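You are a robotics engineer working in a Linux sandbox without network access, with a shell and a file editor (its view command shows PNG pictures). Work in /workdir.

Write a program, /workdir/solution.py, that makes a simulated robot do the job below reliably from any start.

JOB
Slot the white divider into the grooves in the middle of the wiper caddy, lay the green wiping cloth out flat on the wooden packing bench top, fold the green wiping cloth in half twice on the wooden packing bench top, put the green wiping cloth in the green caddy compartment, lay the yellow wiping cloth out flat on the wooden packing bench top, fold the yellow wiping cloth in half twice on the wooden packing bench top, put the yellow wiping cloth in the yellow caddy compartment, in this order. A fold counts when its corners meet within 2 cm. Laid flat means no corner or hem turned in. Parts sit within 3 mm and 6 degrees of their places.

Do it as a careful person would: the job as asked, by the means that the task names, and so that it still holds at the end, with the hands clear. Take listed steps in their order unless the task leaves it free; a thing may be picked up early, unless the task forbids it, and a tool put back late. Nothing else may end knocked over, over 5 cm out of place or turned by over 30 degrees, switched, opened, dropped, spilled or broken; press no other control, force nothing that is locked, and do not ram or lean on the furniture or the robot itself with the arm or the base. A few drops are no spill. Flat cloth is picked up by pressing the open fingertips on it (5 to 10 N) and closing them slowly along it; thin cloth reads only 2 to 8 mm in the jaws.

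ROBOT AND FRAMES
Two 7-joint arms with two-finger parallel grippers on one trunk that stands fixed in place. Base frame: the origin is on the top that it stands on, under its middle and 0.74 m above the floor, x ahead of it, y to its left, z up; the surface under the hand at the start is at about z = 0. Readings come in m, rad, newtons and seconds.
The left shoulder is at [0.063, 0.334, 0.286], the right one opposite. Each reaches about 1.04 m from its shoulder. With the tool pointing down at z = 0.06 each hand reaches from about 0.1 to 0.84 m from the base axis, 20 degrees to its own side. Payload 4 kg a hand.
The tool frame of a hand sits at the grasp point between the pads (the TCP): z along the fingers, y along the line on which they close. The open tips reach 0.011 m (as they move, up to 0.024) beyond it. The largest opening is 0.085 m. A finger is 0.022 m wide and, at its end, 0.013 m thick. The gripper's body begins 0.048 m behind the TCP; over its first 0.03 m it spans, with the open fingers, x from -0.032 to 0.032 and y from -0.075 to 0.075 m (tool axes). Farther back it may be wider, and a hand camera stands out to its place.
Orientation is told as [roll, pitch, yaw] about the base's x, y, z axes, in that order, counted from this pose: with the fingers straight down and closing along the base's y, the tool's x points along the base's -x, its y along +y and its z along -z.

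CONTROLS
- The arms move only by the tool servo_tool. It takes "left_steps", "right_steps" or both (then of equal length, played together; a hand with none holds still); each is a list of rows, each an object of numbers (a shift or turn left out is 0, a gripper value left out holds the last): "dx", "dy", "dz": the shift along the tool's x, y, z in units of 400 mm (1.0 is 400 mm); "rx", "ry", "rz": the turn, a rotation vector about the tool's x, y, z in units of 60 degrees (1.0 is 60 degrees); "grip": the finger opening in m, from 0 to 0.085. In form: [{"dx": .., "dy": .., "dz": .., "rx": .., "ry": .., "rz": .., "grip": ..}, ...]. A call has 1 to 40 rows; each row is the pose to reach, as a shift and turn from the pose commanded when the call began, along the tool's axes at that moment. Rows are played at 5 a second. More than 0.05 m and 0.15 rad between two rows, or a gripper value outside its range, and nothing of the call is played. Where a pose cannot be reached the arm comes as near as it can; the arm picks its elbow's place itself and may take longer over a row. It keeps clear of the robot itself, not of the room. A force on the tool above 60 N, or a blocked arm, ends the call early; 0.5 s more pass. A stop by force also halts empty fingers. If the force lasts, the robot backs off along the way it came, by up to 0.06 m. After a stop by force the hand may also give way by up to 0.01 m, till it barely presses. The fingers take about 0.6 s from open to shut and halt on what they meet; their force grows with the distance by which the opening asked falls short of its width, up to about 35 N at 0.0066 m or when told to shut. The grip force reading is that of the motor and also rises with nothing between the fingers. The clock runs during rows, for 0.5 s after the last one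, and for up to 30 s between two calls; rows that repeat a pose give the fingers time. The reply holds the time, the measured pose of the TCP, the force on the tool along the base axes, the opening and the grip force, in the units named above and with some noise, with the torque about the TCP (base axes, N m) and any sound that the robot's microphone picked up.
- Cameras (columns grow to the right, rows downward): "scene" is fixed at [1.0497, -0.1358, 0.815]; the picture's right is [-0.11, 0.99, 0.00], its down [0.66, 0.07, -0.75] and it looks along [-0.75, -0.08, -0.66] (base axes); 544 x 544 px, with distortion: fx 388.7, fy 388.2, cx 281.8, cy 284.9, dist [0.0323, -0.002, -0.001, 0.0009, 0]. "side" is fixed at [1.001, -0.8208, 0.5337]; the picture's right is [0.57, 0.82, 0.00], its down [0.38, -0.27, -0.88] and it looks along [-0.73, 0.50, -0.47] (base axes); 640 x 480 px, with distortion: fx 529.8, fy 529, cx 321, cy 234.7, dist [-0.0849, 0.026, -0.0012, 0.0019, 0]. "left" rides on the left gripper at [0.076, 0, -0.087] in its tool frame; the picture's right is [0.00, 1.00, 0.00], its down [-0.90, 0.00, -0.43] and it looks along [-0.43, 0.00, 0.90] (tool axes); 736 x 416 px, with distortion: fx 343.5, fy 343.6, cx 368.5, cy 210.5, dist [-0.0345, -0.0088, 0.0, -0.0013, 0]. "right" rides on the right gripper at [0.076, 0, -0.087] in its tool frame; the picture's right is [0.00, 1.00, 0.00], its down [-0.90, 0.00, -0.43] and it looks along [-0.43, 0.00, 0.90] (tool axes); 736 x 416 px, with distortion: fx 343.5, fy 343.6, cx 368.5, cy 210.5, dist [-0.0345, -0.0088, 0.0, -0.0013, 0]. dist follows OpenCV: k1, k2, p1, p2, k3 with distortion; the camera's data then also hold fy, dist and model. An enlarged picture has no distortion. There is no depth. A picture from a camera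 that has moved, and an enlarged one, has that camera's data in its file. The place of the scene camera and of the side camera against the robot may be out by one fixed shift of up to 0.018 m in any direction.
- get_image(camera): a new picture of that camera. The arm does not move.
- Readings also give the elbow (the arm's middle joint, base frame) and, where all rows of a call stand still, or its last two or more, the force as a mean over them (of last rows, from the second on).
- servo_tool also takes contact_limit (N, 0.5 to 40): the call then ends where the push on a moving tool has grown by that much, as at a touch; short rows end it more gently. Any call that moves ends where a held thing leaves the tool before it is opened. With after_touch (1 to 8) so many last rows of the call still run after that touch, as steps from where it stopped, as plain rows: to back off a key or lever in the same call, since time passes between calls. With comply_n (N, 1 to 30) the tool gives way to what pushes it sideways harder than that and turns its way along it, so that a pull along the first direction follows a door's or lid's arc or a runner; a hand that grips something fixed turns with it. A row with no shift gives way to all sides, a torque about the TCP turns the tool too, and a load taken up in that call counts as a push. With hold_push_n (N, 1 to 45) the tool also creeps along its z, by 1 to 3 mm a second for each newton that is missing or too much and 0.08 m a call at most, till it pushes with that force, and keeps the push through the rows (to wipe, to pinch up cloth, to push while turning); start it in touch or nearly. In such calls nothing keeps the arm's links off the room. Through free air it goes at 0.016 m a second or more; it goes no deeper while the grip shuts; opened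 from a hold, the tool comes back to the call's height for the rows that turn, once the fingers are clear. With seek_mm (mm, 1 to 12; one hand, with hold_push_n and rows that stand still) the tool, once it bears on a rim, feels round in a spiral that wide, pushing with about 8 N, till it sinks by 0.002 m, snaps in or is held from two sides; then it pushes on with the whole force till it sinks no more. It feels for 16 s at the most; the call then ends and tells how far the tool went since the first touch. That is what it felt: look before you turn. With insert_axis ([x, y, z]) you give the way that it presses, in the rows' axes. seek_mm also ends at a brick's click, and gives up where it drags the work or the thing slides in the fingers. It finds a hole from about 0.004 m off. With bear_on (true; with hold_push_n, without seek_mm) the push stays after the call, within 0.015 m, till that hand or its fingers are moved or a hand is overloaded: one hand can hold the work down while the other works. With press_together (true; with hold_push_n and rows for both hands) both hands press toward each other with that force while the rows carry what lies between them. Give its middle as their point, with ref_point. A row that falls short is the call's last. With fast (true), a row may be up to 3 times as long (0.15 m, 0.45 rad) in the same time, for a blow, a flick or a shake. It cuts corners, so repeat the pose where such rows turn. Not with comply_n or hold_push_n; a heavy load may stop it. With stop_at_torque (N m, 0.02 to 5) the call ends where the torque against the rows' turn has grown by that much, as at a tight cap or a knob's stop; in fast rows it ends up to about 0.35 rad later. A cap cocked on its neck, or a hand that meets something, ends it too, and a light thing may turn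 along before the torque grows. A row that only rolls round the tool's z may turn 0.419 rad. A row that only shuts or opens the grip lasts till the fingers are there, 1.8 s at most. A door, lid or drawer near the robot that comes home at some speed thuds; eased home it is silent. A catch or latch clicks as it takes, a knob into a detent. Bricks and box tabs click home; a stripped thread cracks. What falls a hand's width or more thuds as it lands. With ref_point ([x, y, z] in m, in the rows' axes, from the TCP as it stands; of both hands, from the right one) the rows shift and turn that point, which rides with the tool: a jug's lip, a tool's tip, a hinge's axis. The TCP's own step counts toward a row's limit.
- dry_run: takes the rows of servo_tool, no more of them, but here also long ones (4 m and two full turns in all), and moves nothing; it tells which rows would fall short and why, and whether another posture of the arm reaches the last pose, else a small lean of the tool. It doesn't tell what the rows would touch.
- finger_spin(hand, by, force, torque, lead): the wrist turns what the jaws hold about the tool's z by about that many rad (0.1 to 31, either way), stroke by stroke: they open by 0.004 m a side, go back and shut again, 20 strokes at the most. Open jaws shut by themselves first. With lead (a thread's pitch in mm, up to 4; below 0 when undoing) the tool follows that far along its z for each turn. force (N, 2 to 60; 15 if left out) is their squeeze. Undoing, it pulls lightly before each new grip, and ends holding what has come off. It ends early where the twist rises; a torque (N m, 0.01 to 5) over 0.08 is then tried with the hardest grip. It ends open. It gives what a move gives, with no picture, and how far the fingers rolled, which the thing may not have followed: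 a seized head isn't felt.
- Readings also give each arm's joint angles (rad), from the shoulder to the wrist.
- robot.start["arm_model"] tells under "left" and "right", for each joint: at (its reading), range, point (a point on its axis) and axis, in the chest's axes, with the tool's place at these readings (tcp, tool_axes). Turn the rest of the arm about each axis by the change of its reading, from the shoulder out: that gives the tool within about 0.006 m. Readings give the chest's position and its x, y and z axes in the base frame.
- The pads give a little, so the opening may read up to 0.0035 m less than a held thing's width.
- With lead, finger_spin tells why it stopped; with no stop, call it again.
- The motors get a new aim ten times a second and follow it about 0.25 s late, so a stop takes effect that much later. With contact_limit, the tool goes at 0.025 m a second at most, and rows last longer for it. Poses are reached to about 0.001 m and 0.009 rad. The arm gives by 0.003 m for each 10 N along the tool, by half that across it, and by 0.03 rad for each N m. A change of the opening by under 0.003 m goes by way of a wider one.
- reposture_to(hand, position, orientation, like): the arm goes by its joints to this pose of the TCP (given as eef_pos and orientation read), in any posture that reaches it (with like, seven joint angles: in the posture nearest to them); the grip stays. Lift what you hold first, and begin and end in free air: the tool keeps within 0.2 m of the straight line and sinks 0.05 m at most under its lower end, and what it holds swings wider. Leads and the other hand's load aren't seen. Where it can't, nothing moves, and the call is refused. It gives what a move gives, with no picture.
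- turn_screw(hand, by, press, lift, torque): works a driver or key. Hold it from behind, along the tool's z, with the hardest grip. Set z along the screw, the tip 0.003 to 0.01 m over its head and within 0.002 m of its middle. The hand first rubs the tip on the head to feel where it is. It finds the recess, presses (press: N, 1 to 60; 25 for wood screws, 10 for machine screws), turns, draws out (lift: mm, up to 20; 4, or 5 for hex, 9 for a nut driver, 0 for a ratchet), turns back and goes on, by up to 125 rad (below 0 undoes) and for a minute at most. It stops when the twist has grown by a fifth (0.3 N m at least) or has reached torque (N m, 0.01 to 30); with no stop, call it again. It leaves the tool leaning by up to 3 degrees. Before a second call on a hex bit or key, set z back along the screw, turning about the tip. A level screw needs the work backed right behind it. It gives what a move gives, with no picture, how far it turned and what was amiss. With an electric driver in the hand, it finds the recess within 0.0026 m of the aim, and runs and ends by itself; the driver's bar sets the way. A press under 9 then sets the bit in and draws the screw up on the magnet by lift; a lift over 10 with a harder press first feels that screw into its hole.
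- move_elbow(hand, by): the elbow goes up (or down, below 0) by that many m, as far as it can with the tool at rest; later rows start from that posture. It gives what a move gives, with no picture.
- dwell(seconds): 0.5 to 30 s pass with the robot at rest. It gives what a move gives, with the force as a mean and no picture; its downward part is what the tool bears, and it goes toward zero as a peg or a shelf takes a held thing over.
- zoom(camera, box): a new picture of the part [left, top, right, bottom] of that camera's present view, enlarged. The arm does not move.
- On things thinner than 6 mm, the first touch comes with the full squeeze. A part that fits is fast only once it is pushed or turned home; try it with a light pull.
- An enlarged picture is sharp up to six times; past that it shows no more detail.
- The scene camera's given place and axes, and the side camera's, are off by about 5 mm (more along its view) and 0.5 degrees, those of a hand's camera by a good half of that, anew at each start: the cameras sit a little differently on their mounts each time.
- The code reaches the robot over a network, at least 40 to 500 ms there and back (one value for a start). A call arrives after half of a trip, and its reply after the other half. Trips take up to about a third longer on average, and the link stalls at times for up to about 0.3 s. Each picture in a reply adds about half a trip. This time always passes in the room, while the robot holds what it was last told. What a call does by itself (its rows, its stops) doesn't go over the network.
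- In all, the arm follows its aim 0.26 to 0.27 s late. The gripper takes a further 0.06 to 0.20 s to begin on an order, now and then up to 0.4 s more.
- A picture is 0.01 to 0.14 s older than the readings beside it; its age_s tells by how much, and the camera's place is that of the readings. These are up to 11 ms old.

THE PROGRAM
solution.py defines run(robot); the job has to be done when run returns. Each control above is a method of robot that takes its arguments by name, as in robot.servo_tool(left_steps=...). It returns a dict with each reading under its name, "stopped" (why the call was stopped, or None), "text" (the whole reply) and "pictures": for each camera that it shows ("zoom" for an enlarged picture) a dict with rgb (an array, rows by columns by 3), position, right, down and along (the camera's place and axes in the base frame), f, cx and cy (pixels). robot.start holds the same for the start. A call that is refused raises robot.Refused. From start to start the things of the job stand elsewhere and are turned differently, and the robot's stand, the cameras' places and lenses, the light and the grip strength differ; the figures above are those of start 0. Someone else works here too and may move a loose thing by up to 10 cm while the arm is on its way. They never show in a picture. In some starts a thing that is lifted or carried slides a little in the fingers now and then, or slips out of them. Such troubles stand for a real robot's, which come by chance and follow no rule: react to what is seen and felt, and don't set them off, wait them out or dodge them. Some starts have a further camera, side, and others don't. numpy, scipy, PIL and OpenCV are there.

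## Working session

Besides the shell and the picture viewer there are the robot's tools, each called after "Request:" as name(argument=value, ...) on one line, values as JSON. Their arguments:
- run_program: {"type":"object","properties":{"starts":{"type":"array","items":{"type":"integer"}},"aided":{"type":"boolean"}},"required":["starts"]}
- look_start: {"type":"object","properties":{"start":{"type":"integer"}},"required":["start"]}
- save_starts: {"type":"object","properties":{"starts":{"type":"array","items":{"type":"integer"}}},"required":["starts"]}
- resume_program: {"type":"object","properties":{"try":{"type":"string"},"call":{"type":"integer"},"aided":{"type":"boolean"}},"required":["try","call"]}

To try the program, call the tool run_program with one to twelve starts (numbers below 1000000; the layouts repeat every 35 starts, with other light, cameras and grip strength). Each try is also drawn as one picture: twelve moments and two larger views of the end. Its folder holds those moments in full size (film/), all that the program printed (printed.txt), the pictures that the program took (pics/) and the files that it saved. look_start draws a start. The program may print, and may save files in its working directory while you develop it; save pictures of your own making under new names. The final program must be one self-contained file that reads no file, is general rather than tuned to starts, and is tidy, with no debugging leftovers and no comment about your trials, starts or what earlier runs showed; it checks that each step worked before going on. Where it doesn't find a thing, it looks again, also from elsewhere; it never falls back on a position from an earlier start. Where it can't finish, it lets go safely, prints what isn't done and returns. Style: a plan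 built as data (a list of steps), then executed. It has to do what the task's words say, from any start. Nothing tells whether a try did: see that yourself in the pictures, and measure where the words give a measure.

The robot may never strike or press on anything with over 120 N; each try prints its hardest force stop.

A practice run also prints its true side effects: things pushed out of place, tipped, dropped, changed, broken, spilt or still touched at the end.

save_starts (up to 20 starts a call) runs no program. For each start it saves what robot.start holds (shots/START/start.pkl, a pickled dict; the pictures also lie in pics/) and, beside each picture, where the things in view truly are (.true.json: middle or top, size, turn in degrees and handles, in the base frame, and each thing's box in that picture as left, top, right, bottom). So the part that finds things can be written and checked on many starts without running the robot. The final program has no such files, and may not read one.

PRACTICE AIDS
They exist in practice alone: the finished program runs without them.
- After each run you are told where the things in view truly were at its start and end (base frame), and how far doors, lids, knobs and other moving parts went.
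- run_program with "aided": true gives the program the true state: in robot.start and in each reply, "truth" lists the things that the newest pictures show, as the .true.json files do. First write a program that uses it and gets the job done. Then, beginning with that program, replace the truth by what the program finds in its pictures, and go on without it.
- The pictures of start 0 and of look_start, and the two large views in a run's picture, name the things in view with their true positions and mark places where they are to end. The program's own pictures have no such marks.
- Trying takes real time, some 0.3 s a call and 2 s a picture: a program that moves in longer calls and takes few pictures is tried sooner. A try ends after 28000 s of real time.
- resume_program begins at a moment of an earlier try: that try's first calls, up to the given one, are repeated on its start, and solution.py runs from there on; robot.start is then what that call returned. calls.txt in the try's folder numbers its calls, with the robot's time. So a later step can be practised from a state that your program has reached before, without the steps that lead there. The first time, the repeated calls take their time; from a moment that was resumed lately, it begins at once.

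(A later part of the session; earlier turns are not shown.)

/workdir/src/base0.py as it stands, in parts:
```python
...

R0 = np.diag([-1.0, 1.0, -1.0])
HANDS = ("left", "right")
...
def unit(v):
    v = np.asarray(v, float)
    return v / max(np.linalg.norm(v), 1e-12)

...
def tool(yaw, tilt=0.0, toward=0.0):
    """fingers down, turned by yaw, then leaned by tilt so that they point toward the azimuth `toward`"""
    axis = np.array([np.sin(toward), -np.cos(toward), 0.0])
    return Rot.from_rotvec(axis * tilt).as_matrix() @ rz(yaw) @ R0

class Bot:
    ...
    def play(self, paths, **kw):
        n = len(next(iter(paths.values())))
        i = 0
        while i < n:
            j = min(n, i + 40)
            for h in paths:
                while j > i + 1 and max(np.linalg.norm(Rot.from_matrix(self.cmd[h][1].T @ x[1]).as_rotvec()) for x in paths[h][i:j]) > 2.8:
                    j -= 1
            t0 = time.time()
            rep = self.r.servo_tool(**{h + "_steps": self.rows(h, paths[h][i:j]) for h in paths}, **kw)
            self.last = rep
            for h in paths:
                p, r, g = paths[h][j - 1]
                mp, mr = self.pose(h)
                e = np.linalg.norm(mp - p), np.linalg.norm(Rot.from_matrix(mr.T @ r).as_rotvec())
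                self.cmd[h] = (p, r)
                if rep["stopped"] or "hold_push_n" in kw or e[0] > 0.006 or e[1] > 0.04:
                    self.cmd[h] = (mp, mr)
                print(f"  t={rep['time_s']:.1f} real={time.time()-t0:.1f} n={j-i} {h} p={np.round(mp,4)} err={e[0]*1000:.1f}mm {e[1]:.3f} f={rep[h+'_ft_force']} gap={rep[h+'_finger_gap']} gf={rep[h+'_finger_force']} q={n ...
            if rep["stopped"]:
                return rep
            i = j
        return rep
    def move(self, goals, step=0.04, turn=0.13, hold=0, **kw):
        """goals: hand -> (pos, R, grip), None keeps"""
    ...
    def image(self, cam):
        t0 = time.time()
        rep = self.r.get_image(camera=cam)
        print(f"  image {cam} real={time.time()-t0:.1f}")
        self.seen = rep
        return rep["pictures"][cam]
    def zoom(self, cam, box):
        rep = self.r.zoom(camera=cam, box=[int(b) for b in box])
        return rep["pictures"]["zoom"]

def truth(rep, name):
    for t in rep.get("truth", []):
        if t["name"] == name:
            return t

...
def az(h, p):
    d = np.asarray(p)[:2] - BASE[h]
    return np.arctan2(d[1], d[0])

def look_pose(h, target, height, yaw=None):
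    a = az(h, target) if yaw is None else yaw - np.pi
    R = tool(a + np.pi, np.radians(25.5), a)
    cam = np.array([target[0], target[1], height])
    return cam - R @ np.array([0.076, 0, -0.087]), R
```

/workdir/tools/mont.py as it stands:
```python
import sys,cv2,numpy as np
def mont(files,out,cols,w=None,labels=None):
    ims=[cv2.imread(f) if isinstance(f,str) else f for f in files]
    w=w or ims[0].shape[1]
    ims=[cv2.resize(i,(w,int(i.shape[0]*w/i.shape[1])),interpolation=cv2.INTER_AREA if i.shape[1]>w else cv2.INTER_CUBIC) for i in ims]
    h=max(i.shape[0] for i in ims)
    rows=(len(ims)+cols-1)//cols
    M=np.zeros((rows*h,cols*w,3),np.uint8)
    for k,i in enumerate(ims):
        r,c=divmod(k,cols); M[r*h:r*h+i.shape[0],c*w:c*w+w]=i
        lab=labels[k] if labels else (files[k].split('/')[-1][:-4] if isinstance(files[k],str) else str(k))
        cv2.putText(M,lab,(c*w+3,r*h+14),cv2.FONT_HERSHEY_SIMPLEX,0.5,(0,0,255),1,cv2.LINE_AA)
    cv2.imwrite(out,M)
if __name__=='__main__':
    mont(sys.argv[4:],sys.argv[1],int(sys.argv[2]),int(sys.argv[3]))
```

```bash
cd /workdir; ls runs/003_start0 runs/003_start0/pics | grep -v json; head -c 9000 runs/003_start0/printed.txt | tail -c 7800; cat runs/003_start0/calls.txt | head -5 | cut -c1-300
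```

```text
runs/003_start0:
calls.txt
film
film.png
pics
printed.txt
solution.py

runs/003_start0/pics:
000_left.png
000_right.png
000_scene.png
000_side.png
004_left.png
005_zoom.png
006_right.png
007_zoom.png
009_left.png
010_zoom.png
011_zoom.png
014_right.png
019_right.png
021_right.png
022_side.png
026_side.png
027_scene.png
028_right.png
037_right.png
0.001], [0.072, -0.58, 0.018], [0.027, -0.695, 0.014], [0.118, -0.759, 0.001]], 'top_z': 0.064}, {'name': 'yellow caddy compartment', 'top': [0.25, -0.085, 0.004], 'size': [0.178, 0.174], 'yaw': 90.0}, {'name': 'wiper caddy', 'centre': [0.345, -0.085, 0.02], 'size': [0.186, 0.372, 0.04], 'yaw': 90.0, 'tilt': 0, 'foot_top_z': [0.0, 0.04]}]
  t=2.7 real=2.0 n=10 left p=[0.4196 0.0998 0.2998] err=0.5mm 0.007 f=[0.1, 0.3, -0.2] gap=0.0851 gf=0.0 q=[ 0.67  0.29  0.14  1.54 -0.04  1.31  1.42] stop=None pics=[]
  t=2.7 real=2.0 n=10 right p=[ 0.4197 -0.5506  0.2999] err=0.7mm 0.003 f=[-1.0, 0.2, 0.9] gap=0.0857 gf=0.0 q=[-0.42  0.28  0.19  1.55 -0.05  1.32 -1.33] stop=None pics=[]
time_s: 2.7
left_eef_pos: [0.4196, 0.0998, 0.2998]
left_orientation: [-0.005, 0.003, 1.197]
left_ft_force: [0.1, 0.3, -0.2]
left_moment: [0.02, 0.03, -0.01]
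left_finger_gap: 0.0851
left_finger_force: 0.0
left_joint angles: [0.67, 0.29, 0.141, 1.539, -0.045, 1.311, 1.422]
left_elbow: [0.1581, 0.2605, 0.6858]
right_eef_pos: [0.4197, -0.5506, 0.2999]
right_orientation: [0.002, -0.002, 1.199]
right_ft_force: [-1.0, 0.2, 0.9]
right_moment: [0.01, 0.01, 0.0]
right_finger_gap: 0.0857
right_finger_force: 0.0
right_joint angles: [-0.415, 0.283, 0.187, 1.548, -0.054, 1.316, -1.333]
right_elbow: [0.1667, -0.3817, 0.6896]
left joints allow a turn about the tool's z of: [1.745, -5.411]
right joints allow a turn about the tool's z of: [2.618, -5.411]
chest position: [0.0, -0.0, 0.2859]
chest axes: [[1.0, 0.0001, 0.0], [-0.0001, 1.0, 0.0], [0.0, 0.0, 1.0]]
dict_keys(['stopped', 'text', 'time_s', 'left_eef_pos', 'left_orientation', 'left_ft_force', 'left_moment', 'left_finger_gap', 'left_finger_force', 'left_joint angles', 'left_elbow', 'right_eef_pos', 'right_orientation', 'right_ft_force', 'right_moment', 'right_finger_gap', 'right_finger_force', 'right_joint angles', 'right_elbow', "left joints allow a turn about the tool's z of", "right joints allow a turn about the tool's z of", 'chest position', 'chest axes', 'truth', 'pictures'])
  t=5.9 real=2.7 n=12 left p=[0.3822 0.1335 0.1695] err=0.8mm 0.003 f=[0.3, 1.5, 0.5] gap=0.0851 gf=0.0 q=[ 0.79  0.14  0.28  2.38 -0.27  0.2   0.28] stop=None pics=[]
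  t=5.9 real=2.7 n=12 right p=[ 0.4115 -0.7004  0.2494] err=0.6mm 0.007 f=[0.2, 0.5, 0.0] gap=0.0857 gf=0.0 q=[-0.79  0.26  0.03  1.86 -0.    0.58  0.  ] stop=None pics=[]
  image left real=2.3
taken
dict_keys(['stopped', 'text', 'taken', 'truth', 'pictures'])
{'position': array([0.4095, 0.1171, 0.2811]), 'right': array([-0.5244, -0.8515,  0.0018]), 'down': array([-0.8515,  0.5244,  0.0019]), 'along': array([-2.6e-03, -6.0e-04, -1.0e+00]), 'f': 468.9, 'cx': 368.1, 'cy': 208.6, 'age_s': 0.037, 'rgb': (416, 736, 3)}
  image right real=1.6
{'position': array([ 0.433 , -0.723 ,  0.3599]), 'right': array([-0.7296, -0.6839,  0.0056]), 'down': array([-0.6839,  0.7296, -0.0021]), 'along': array([-0.0026, -0.0055, -1.    ]), 'f': 387.4, 'cx': 367.8, 'cy': 208.5, 'age_s': 0.041, 'rgb': (416, 736, 3)}
  t=9.8 real=1.9 n=8 left p=[ 0.3444 -0.0537  0.1388] err=0.6mm 0.004 f=[0.3, 0.1, 0.2] gap=0.0851 gf=0.1 q=[ 0.42  0.49 -0.41  2.01 -0.35  0.38  1.12] stop=None pics=[]
  image left real=1.8
  t=13.6 real=2.0 n=9 right p=[ 0.4014 -0.6053  0.0594] err=1.2mm 0.003 f=[1.4, -0.4, -0.5] gap=0.0406 gf=0.1 q=[-0.84  0.66 -0.23  1.86  0.23  0.65  0.74] stop=None pics=[]
  image right real=2.2
  t=14.9 real=1.6 n=1 right p=[ 0.4007 -0.6052  0.0297] err=0.9mm 0.003 f=[0.2, -0.4, 0.4] gap=0.0406 gf=0.1 q=[-0.82  0.72 -0.2   1.88  0.25  0.57  0.73] stop=None pics=[]
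  t=16.4 real=3.6 n=1 right p=[ 0.4012 -0.6057  0.0244] err=24.4mm 0.002 f=[0.3, 1.4, 1.6] gap=0.0406 gf=0.1 q=[-0.82  0.73 -0.2   1.88  0.25  0.56  0.73] stop=stopped in row 1 (right hand): the force on the tool changed by as much as was asked; the commanded pose now lies on the row's line, as far along as the tool got pics=[]
time_s: 16.4
left_eef_pos: [0.3446, -0.0538, 0.1396]
left_orientation: [-0.005, 0.445, 1.571]
left_ft_force: [-0.3, -1.2, -0.2]
left_moment: [-0.02, 0.02, -0.02]
left_finger_gap: 0.0851
left_finger_force: 0.1
left_joint angles: [0.419, 0.489, -0.41, 2.012, -0.349, 0.38, 1.121]
left_elbow: [0.2404, 0.2565, 0.6574]
right_eef_pos: [0.4012, -0.6057, 0.0244]
right_orientation: [0.0, 0.002, -2.873]
right_ft_force: [0.3, 1.4, 1.6]
right_moment: [-0.05, -0.01, -0.01]
right_finger_gap: 0.0406
right_finger_force: 0.1
right_joint angles: [-0.819, 0.731, -0.199, 1.878, 0.25, 0.555, 0.726]
right_elbow: [0.2454, -0.5377, 0.6017]
right joints allow a turn about the tool's z of: [5.061, -3.142]
chest position: [0.0, -0.0, 0.2859]
chest axes: [[1.0, 0.0, 0.0], [0.0, 1.0, 0.0], [0.0, 0.0, 1.0]]
stopped in row 1 (right hand): the force on the tool changed by as much as was asked; the commanded pose now lies on the row's line, as far along as the tool got
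  t=21.8 real=13.7 n=13 right p=[ 0.4021 -0.6071  0.0254] err=1.9mm 0.007 f=[-0.2, 0.3, 5.7] gap=0.0 gf=28.1 q=[-0.82  0.73 -0.2   1.87  0.25  0.56  0.73] stop=None pics=[]
time_s: 21.8
left_eef_pos: [0.3446, -0.0538, 0.1396]
left_orientation: [-0.005, 0.445, 1.571]
left_ft_force: [0.9, 0.4, 0.0]
left_mean force: [0.03, -0.05, 0.01]
left_moment: [-0.03, -0.05, 0.01]
left_finger_gap: 0.0851
left_finger_force: 0.0
left_joint angles: [0.419, 0.489, -0.41, 2.012, -0.349, 0.38, 1.121]
left_elbow: [0.2404, 0.2565, 0.6574]
right_eef_pos: [0.4021, -0.6071, 0.0254]
right_orientation: [0.003, 0.0, -2.867]
right_ft_force: [-0.2, 0.3, 5.7]
right_mean force: [-0.05, -0.24, 6.72]
right_moment: [-0.01, 0.01, -0.02]
right_finger_gap: 0.0
right_finger_force: 28.1
right_joint angles: [-0.815, 0.73, -0.197, 1.874, 0.253, 0.559, 0.726]
right_elbow: [0.2487, -0.5368, 0.5984]
right joints allow a turn about the tool's z of: [5.061, -3.142]
chest position: [0.0, -0.0, 0.2859]
chest axes: [[1.0, 0.0, 0.0001], [0.0, 1.0, -0.0001], [-0.0001, 0.0001, 1.0]]
  image right real=2.6
  t=23.6 real=2.9 n=4 right p=[ 0.3989 -0.6051  0.1475] err=3.2mm 0.002 f=[0.2, -0.1, -0.6] gap=0.0 gf=28.0 q=[-0.87  0.5  -0.27  1.78  0.17  0.88  0.8 ] stop=None pics=[]
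  image right real=2.0
  image side real=2.0
  t=27.1 real=3.1 n=10 right p=[ 0.3595 -0.5     0.4973] err=2.7mm 0.000 f=[-0.2, -0.3, -0.4] gap=0.0 gf=28.2 q=[-0.78  0.13 -0.32  1.12  0.04  1.9   0.75] stop=None pics=[]
  image side real=2.1
{'name': 'green wiping cloth', 'centre': [0.433, -0.719, 0.015], 'corners': [[0.534, -0.675, 0.004], [0.392, -0.579, 0.001], [0.312, -0.744, 0.006], [0.393, -0.82, 0.001]], 'top_z': 0.056}
  image scene real=2.0
  image right real=2.1
  t=33.7 real=2.7 n=6 right p=[ 0.3589 -0.7191  0.417 ] err=3.3mm 0.004 f=[0.6, 0.5, 0.4] gap=0.0 gf=28.4 q=[-1.03  0.46 -0.23  0.92  0.11  1.77  1.12] stop=None pics=[]
  t=36.5 real=2.7 n=6 right p=[ 0.3591 -0.5996  0.2474] err=2.8mm 0.004 f=[-0.1, 0.0, -0.4] gap=0.0 gf=27.8 q=[-0.94  0.3  -0.26  1.72  0.09  1.14  0.92] stop=None pics=[]
  t=39.4 real=3.6 n=10 right p=[ 0.3603 -0.2782  0.0264] err=4.0mm 0.006 f=[0.2, -0.6, -0.7] gap=0.0 gf=28.6 q=[ 0.06  0.58 -0.15  2.31  0.3   0.27 -0.2 ] stop=None pics=[]
  t=40.7 real=1.3 n=1 right p=[ 0.3603 -0.2785  0.0266] err=3.7mm 0.005 f=[0.5, -0.4, 0.6] gap=0.0401 gf=0.1 q=[ 0.05  0.58 -0.15  2.32  0.3   0.27 -0.2 ] stop=None pics=[]
  t=42.5 real=1.6 n=5 right p=[ 0.3597 -0.2798  0.1977] err=2.3mm 0.007 f=[0.1, 0.3, -0.2] gap=0.0852 gf=0.0 q=[-0.14  0.15 -0.35  2.1   0.07  0.9   0.03] stop=None pics=[]
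  t=45.4 real=3.0 n=7 right p=[ 0.3287 -0.4787  0.3348] err=4.2mm 0.004 f=[0.3, 0.1, 0.3] gap=0.0852 gf=0.1 q=[-0.52 -0.26  0.23  2.08 -0.28  1.    0.86] stop=None pics=[]
  image right real=1.8
{'name': 'green wiping cloth', 'centre': [0.433, -0.719, 0.015], 'corners': [[0.534, -0.675, 0.004], [0.392, -0.579, 0.001], [0.312, -0.744, 0.006], [0.393, -0.82, 0.001]], 'top_z': 0.056}
1 2.7 s servo_tool
2 5.9 s servo_tool
3 6.2 s get_image
4 6.5 s zoom
5 6.9 s get_image
```

View /workdir/runs/003_start0/film.png

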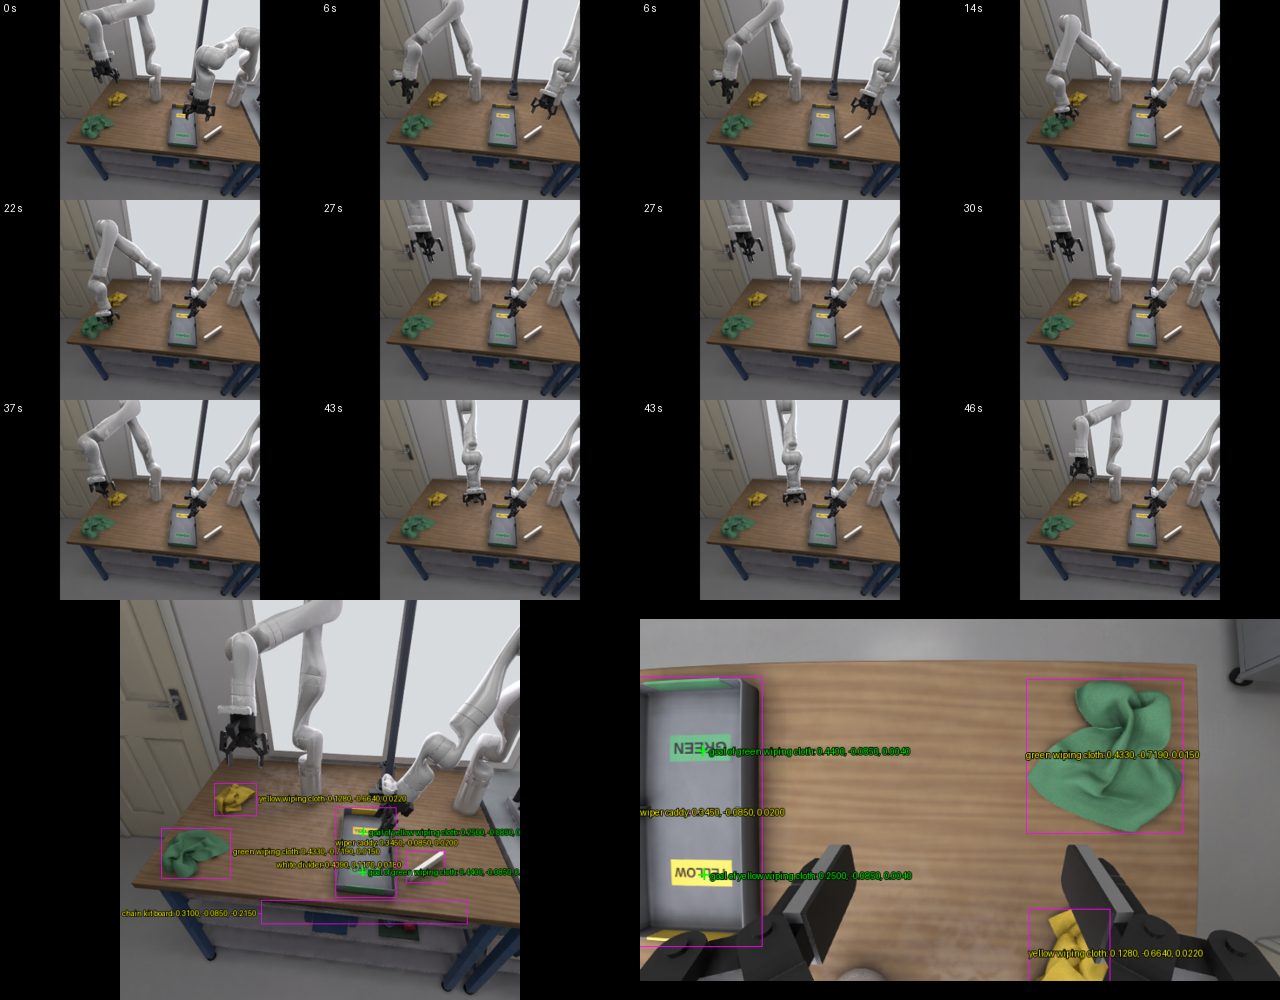

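```bash
cd /workdir; P=runs/003_start0/pics; python3 tools/mont.py view/a.png 2 736 $P/005_zoom.png $P/007_zoom.png $P/009_left.png $P/010_zoom.png $P/011_zoom.png $P/014_right.png $P/019_right.png $P/021_right.png; ls $P | head -30
```

```text
000_left.json
000_left.png
000_right.json
000_right.png
000_scene.json
000_scene.png
000_side.json
000_side.png
004_left.json
004_left.png
005_zoom.json
005_zoom.png
006_right.json
006_right.png
007_zoom.json
007_zoom.png
009_left.json
009_left.png
010_zoom.json
010_zoom.png
011_zoom.json
011_zoom.png
014_right.json
014_right.png
019_right.json
019_right.png
021_right.json
021_right.png
022_side.json
022_side.png
```

View /workdir/view/a.png

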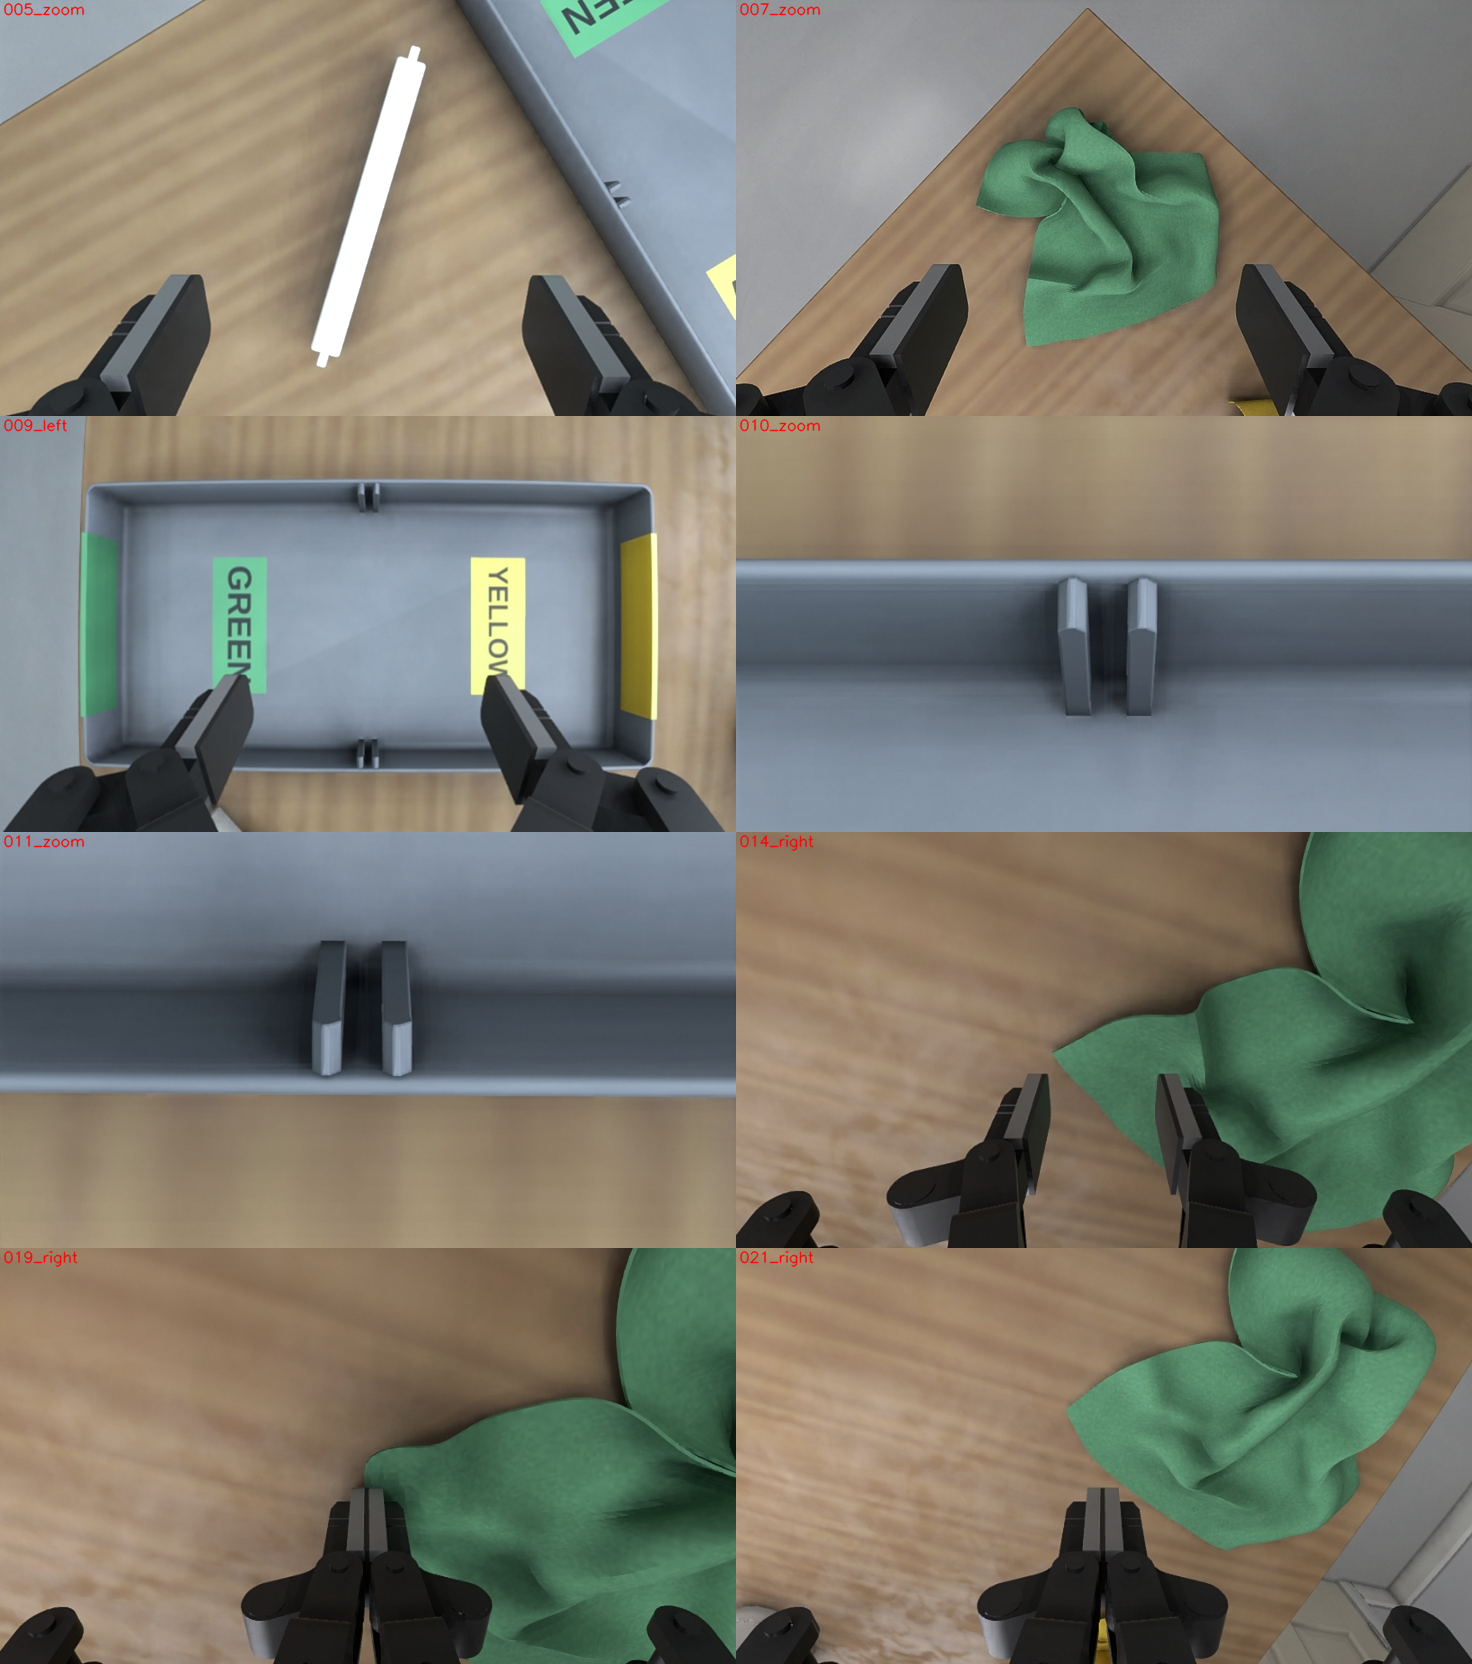

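```bash
cd /workdir; python3 - <<'E'
s=open('src/base0.py').read()
s=s.replace('''                print(f"  t={rep['time_s']:.1f} real''','''                if VERB or rep["stopped"] and "contact_limit" not in kw or e[0] > 0.006 and not kw: print(f"  t={rep['time_s']:.1f} real''')
s=s.replace('''        print(f"  image {cam} real={time.time()-t0:.1f}")\n''','')
s=s.replace('R0 = np.diag','VERB = False\nR0 = np.diag',1)
s+='''
def best_yaw(h, p, closing):
    """tool yaw whose jaws close along the azimuth `closing`"""
    yaw = closing + np.pi / 2
    a = az(h, p)
    return a + np.pi / 2 + (yaw - a - np.pi / 2) % np.pi

def pinch(b, h, t, closing, opening=0.04, force=7, n=8, R=None):
    R = tool(best_yaw(h, t, closing)) if R is None else R
    b.move({h: ([t[0], t[1], 0.09], R, opening)})
    b.move({h: ([t[0], t[1], 0.035], None, None)})
    b.move({h: ([t[0], t[1], 0.0], None, None)}, contact_limit=3)
    p0, r0 = b.cmd[h]
    b.play({h: [(p0, r0, opening)] * 2 + [(p0, r0, x) for x in np.linspace(opening, 0, n + 1)[1:]] + [(p0, r0, 0)] * 1}, hold_push_n=force)
    print("pinch", h, np.round(t, 3), "z touch", round(p0[2], 4), "z", b.last[h + "_eef_pos"][2], "gap", b.last[h + "_finger_gap"], "gf", b.last[h + "_finger_force"], "t", b.last["time_s"])

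def cloth(b, name="green", cam=None):
    if cam: b.image(cam)
    t = truth(b.seen if cam else b.last, name + " wiping cloth")
    if t is None:
        print("no truth"); return None, None
    c = np.array(t["corners"])
    print("   ", name, t["centre"], t["corners"], t["top_z"], "edges", np.round(np.linalg.norm(c - np.roll(c, -1, 0), axis=1), 3))
    return c, np.array(t["centre"])
'''
open('src/base0.py','w').write(s)
E
cat > src/exp2.py <<'E'
def run(robot):
    b = Bot(robot)
    b.move({"left": ([0.42, 0.1, 0.3], tool(1.2), None), "right": ([0.42, -0.55, 0.3], tool(1.2), None)})
    c, m = cloth(b, cam="side")
    d = unit((m - c[1]) * [1, 1, 0]); a = np.arctan2(d[1], d[0])
    t = c[1] + d * 0.045
    pinch(b, "right", t, a + np.pi / 2, 0.03)
    b.image("right")
    b.move({"right": ([t[0], t[1], 0.1], None, None)})
    print(b.last["right_finger_gap"]); cloth(b)
    b.image("right"); cloth(b, cam="side")
    b.move({"right": ([0.36, -0.5, 0.5], None, None)})
    robot.dwell(seconds=2)
    print(b.last["right_finger_gap"])
    cloth(b, cam="side"); b.image("scene"); b.image("right")
    b.move({"right": ([0.36, -0.72, 0.42], None, None)})
    b.move({"right": ([0.36, -0.6, 0.25], None, None)})
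    b.move({"right": ([0.36, -0.28, 0.03], None, None)})
    b.move({"right": (None, None, 0.04)})
    pr, Rr = look_pose("right", [0.36, -0.48], 0.45, yaw=np.pi)
    b.move({"right": ([0.36, -0.28, 0.2], None, 0.085)})
    b.move({"right": (pr, Rr, None)})
    cloth(b, cam="right")
E
cat src/base0.py src/exp2.py > solution.py
cat > tools/last.sh <<'E'
#!/bin/bash
# usage: last.sh [cols] [width] : montage of the last run's pictures
R=$(ls -d /workdir/runs/* | tail -1); echo $R
python3 /workdir/tools/mont.py /workdir/view/a.png ${1:-3} ${2:-600} $(ls $R/pics/*.png | grep -v '/000_')
E
chmod +x tools/last.sh
```

```text
(no output)
```

Request:
run_program(starts=[0], aided=true)

```text
start 0: the program ran to its end; ended at 34 s after 22 calls; force stops 0; side effects: none; picture: runs/004_start0/film.png
truly, at the start (base frame, m): white divider middle [0.409, 0.117, 0.018], turned -48.0 degrees; green wiping cloth middle [0.433, -0.723, 0.016]; wooden packing bench top top [0.17, -0.225, 0.0], turned -90.0 degrees; green caddy compartment top [0.44, -0.085, 0.004], turned 90.0 degrees; yellow wiping cloth middle [0.128, -0.664, 0.022]; yellow caddy compartment top [0.25, -0.085, 0.004], turned 90.0 degrees; wiper caddy middle [0.345, -0.085, 0.02], turned 90.0 degrees
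truly, at the end (base frame, m): white divider middle [0.409, 0.117, 0.018], turned -48.0 degrees; green wiping cloth middle [0.353, -0.427, 0.012]; wooden packing bench top top [0.17, -0.225, 0.0], turned -90.0 degrees; green caddy compartment top [0.44, -0.085, 0.004], turned 90.0 degrees; yellow wiping cloth middle [0.128, -0.664, 0.022]; yellow caddy compartment top [0.25, -0.085, 0.004], turned 90.0 degrees; wiper caddy middle [0.345, -0.085, 0.02], turned 90.0 degrees
    green [0.433, -0.723, 0.016] [[0.535, -0.69, 0.006], [0.394, -0.582, 0.001], [0.313, -0.749, 0.01], [0.397, -0.822, 0.001]] 0.056 edges [0.178 0.186 0.112 0.191]
pinch right [ 0.406 -0.625  0.001] z touch 0.0254 z 0.0257 gap 0.0027 gf 27.1 t 11.0
0.0027
    green [0.435, -0.716, 0.026] [[0.535, -0.675, 0.005], [0.385, -0.59, 0.085], [0.321, -0.714, 0.012], [0.507, -0.768, 0.033]] 0.086 edges [0.19  0.157 0.195 0.101]
    green [0.435, -0.716, 0.026] [[0.535, -0.675, 0.004], [0.385, -0.59, 0.085], [0.321, -0.714, 0.012], [0.507, -0.768, 0.033]] 0.086 edges [0.19  0.157 0.195 0.101]
0.0027
    green [0.36, -0.529, 0.328] [[0.404, -0.516, 0.265], [0.341, -0.464, 0.482], [0.292, -0.509, 0.254], [0.367, -0.605, 0.263]] 0.487 edges [0.232 0.238 0.122 0.096]
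    green [0.353, -0.427, 0.012] [[0.427, -0.582, 0.01], [0.338, -0.251, 0.008], [0.322, -0.247, 0.005], [0.305, -0.516, 0.02]] 0.035 edges [0.343 0.017 0.27  0.139]
```

```bash
cd /workdir; tools/last.sh 3 600
```

```text
/workdir/runs/004_start0
```

View /workdir/view/a.png

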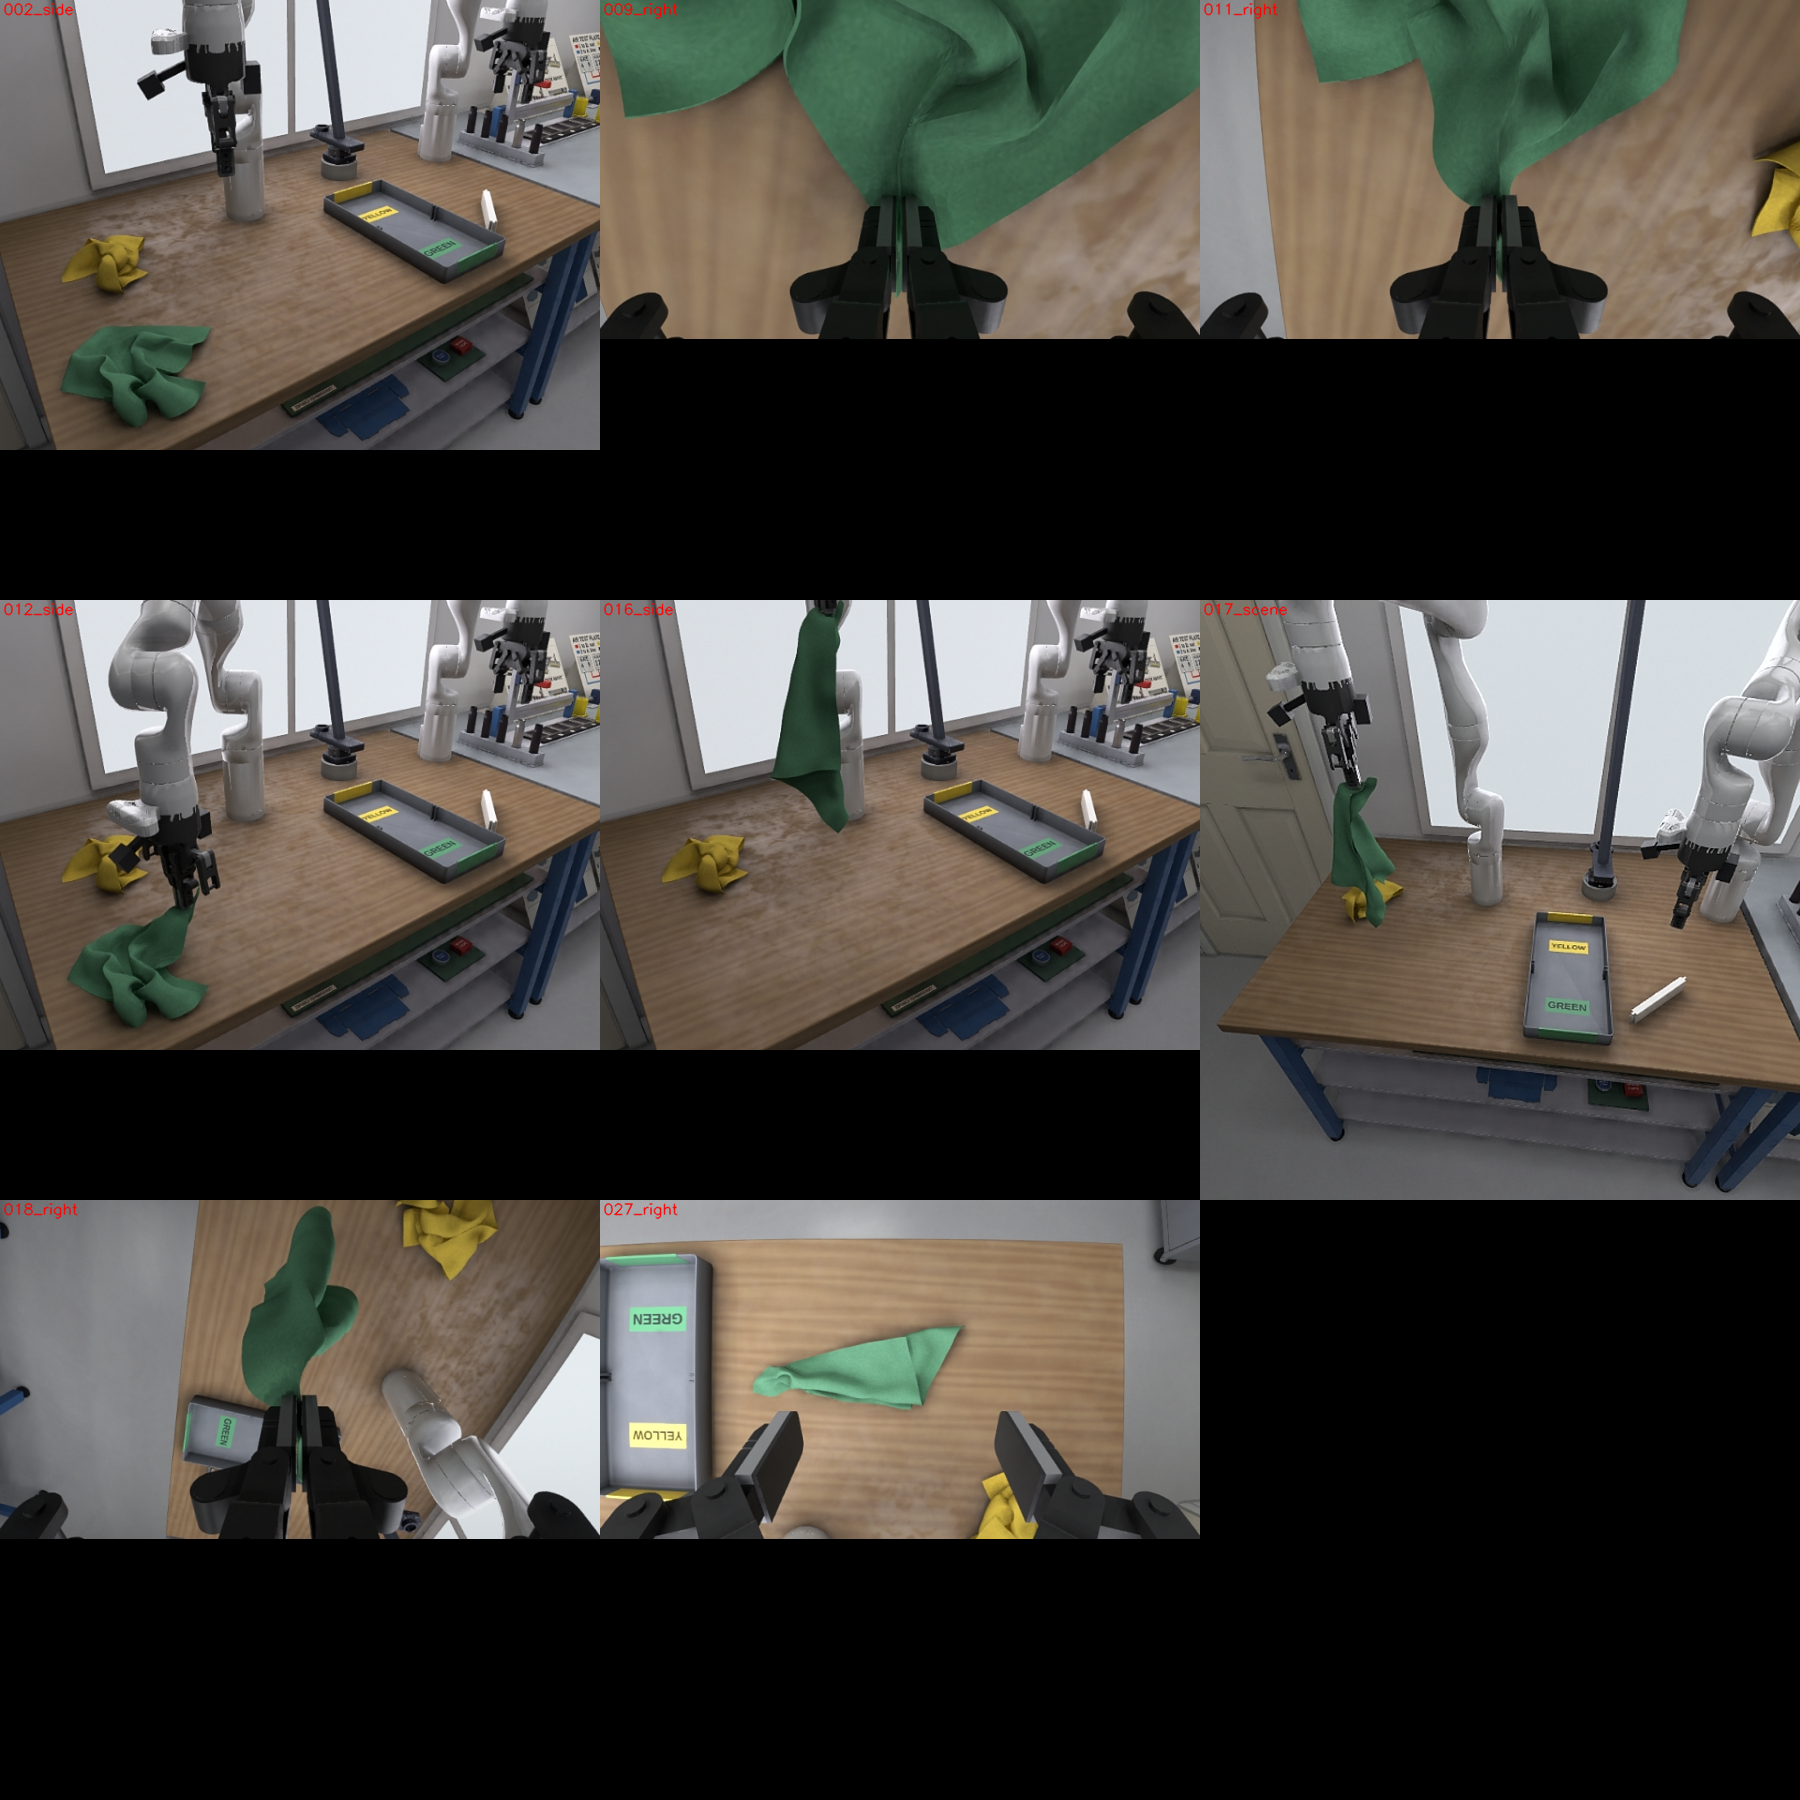

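```bash
cd /workdir; which gcc cc g++ clang; pip list 2>/dev/null | head -30; cat > src/exp3.py <<'E'
def run(robot):
    b = Bot(robot)
    G = truth(robot.start, "green wiping cloth"); Y = truth(robot.start, "yellow wiping cloth")
    b.move({"left": ([0.42, 0.3, 0.3], tool(1.2), None), "right": ([0.42, -0.45, 0.3], tool(1.2), None)})
    for g in (G, Y):
        pr, Rr = look_pose("right", g["centre"], 0.42)
        b.move({"right": (pr, Rr, None)})
        b.zoom("right", [368 - 120, 210 - 120, 368 + 120, 210 + 120])
E
cat src/base0.py src/exp3.py > solution.py
```

```text
which: no gcc in (/usr/local/sbin:/usr/local/bin:/usr/sbin:/usr/bin:/sbin:/bin)
which: no cc in (/usr/local/sbin:/usr/local/bin:/usr/sbin:/usr/bin:/sbin:/bin)
which: no g++ in (/usr/local/sbin:/usr/local/bin:/usr/sbin:/usr/bin:/sbin:/bin)
which: no clang in (/usr/local/sbin:/usr/local/bin:/usr/sbin:/usr/bin:/sbin:/bin)
```

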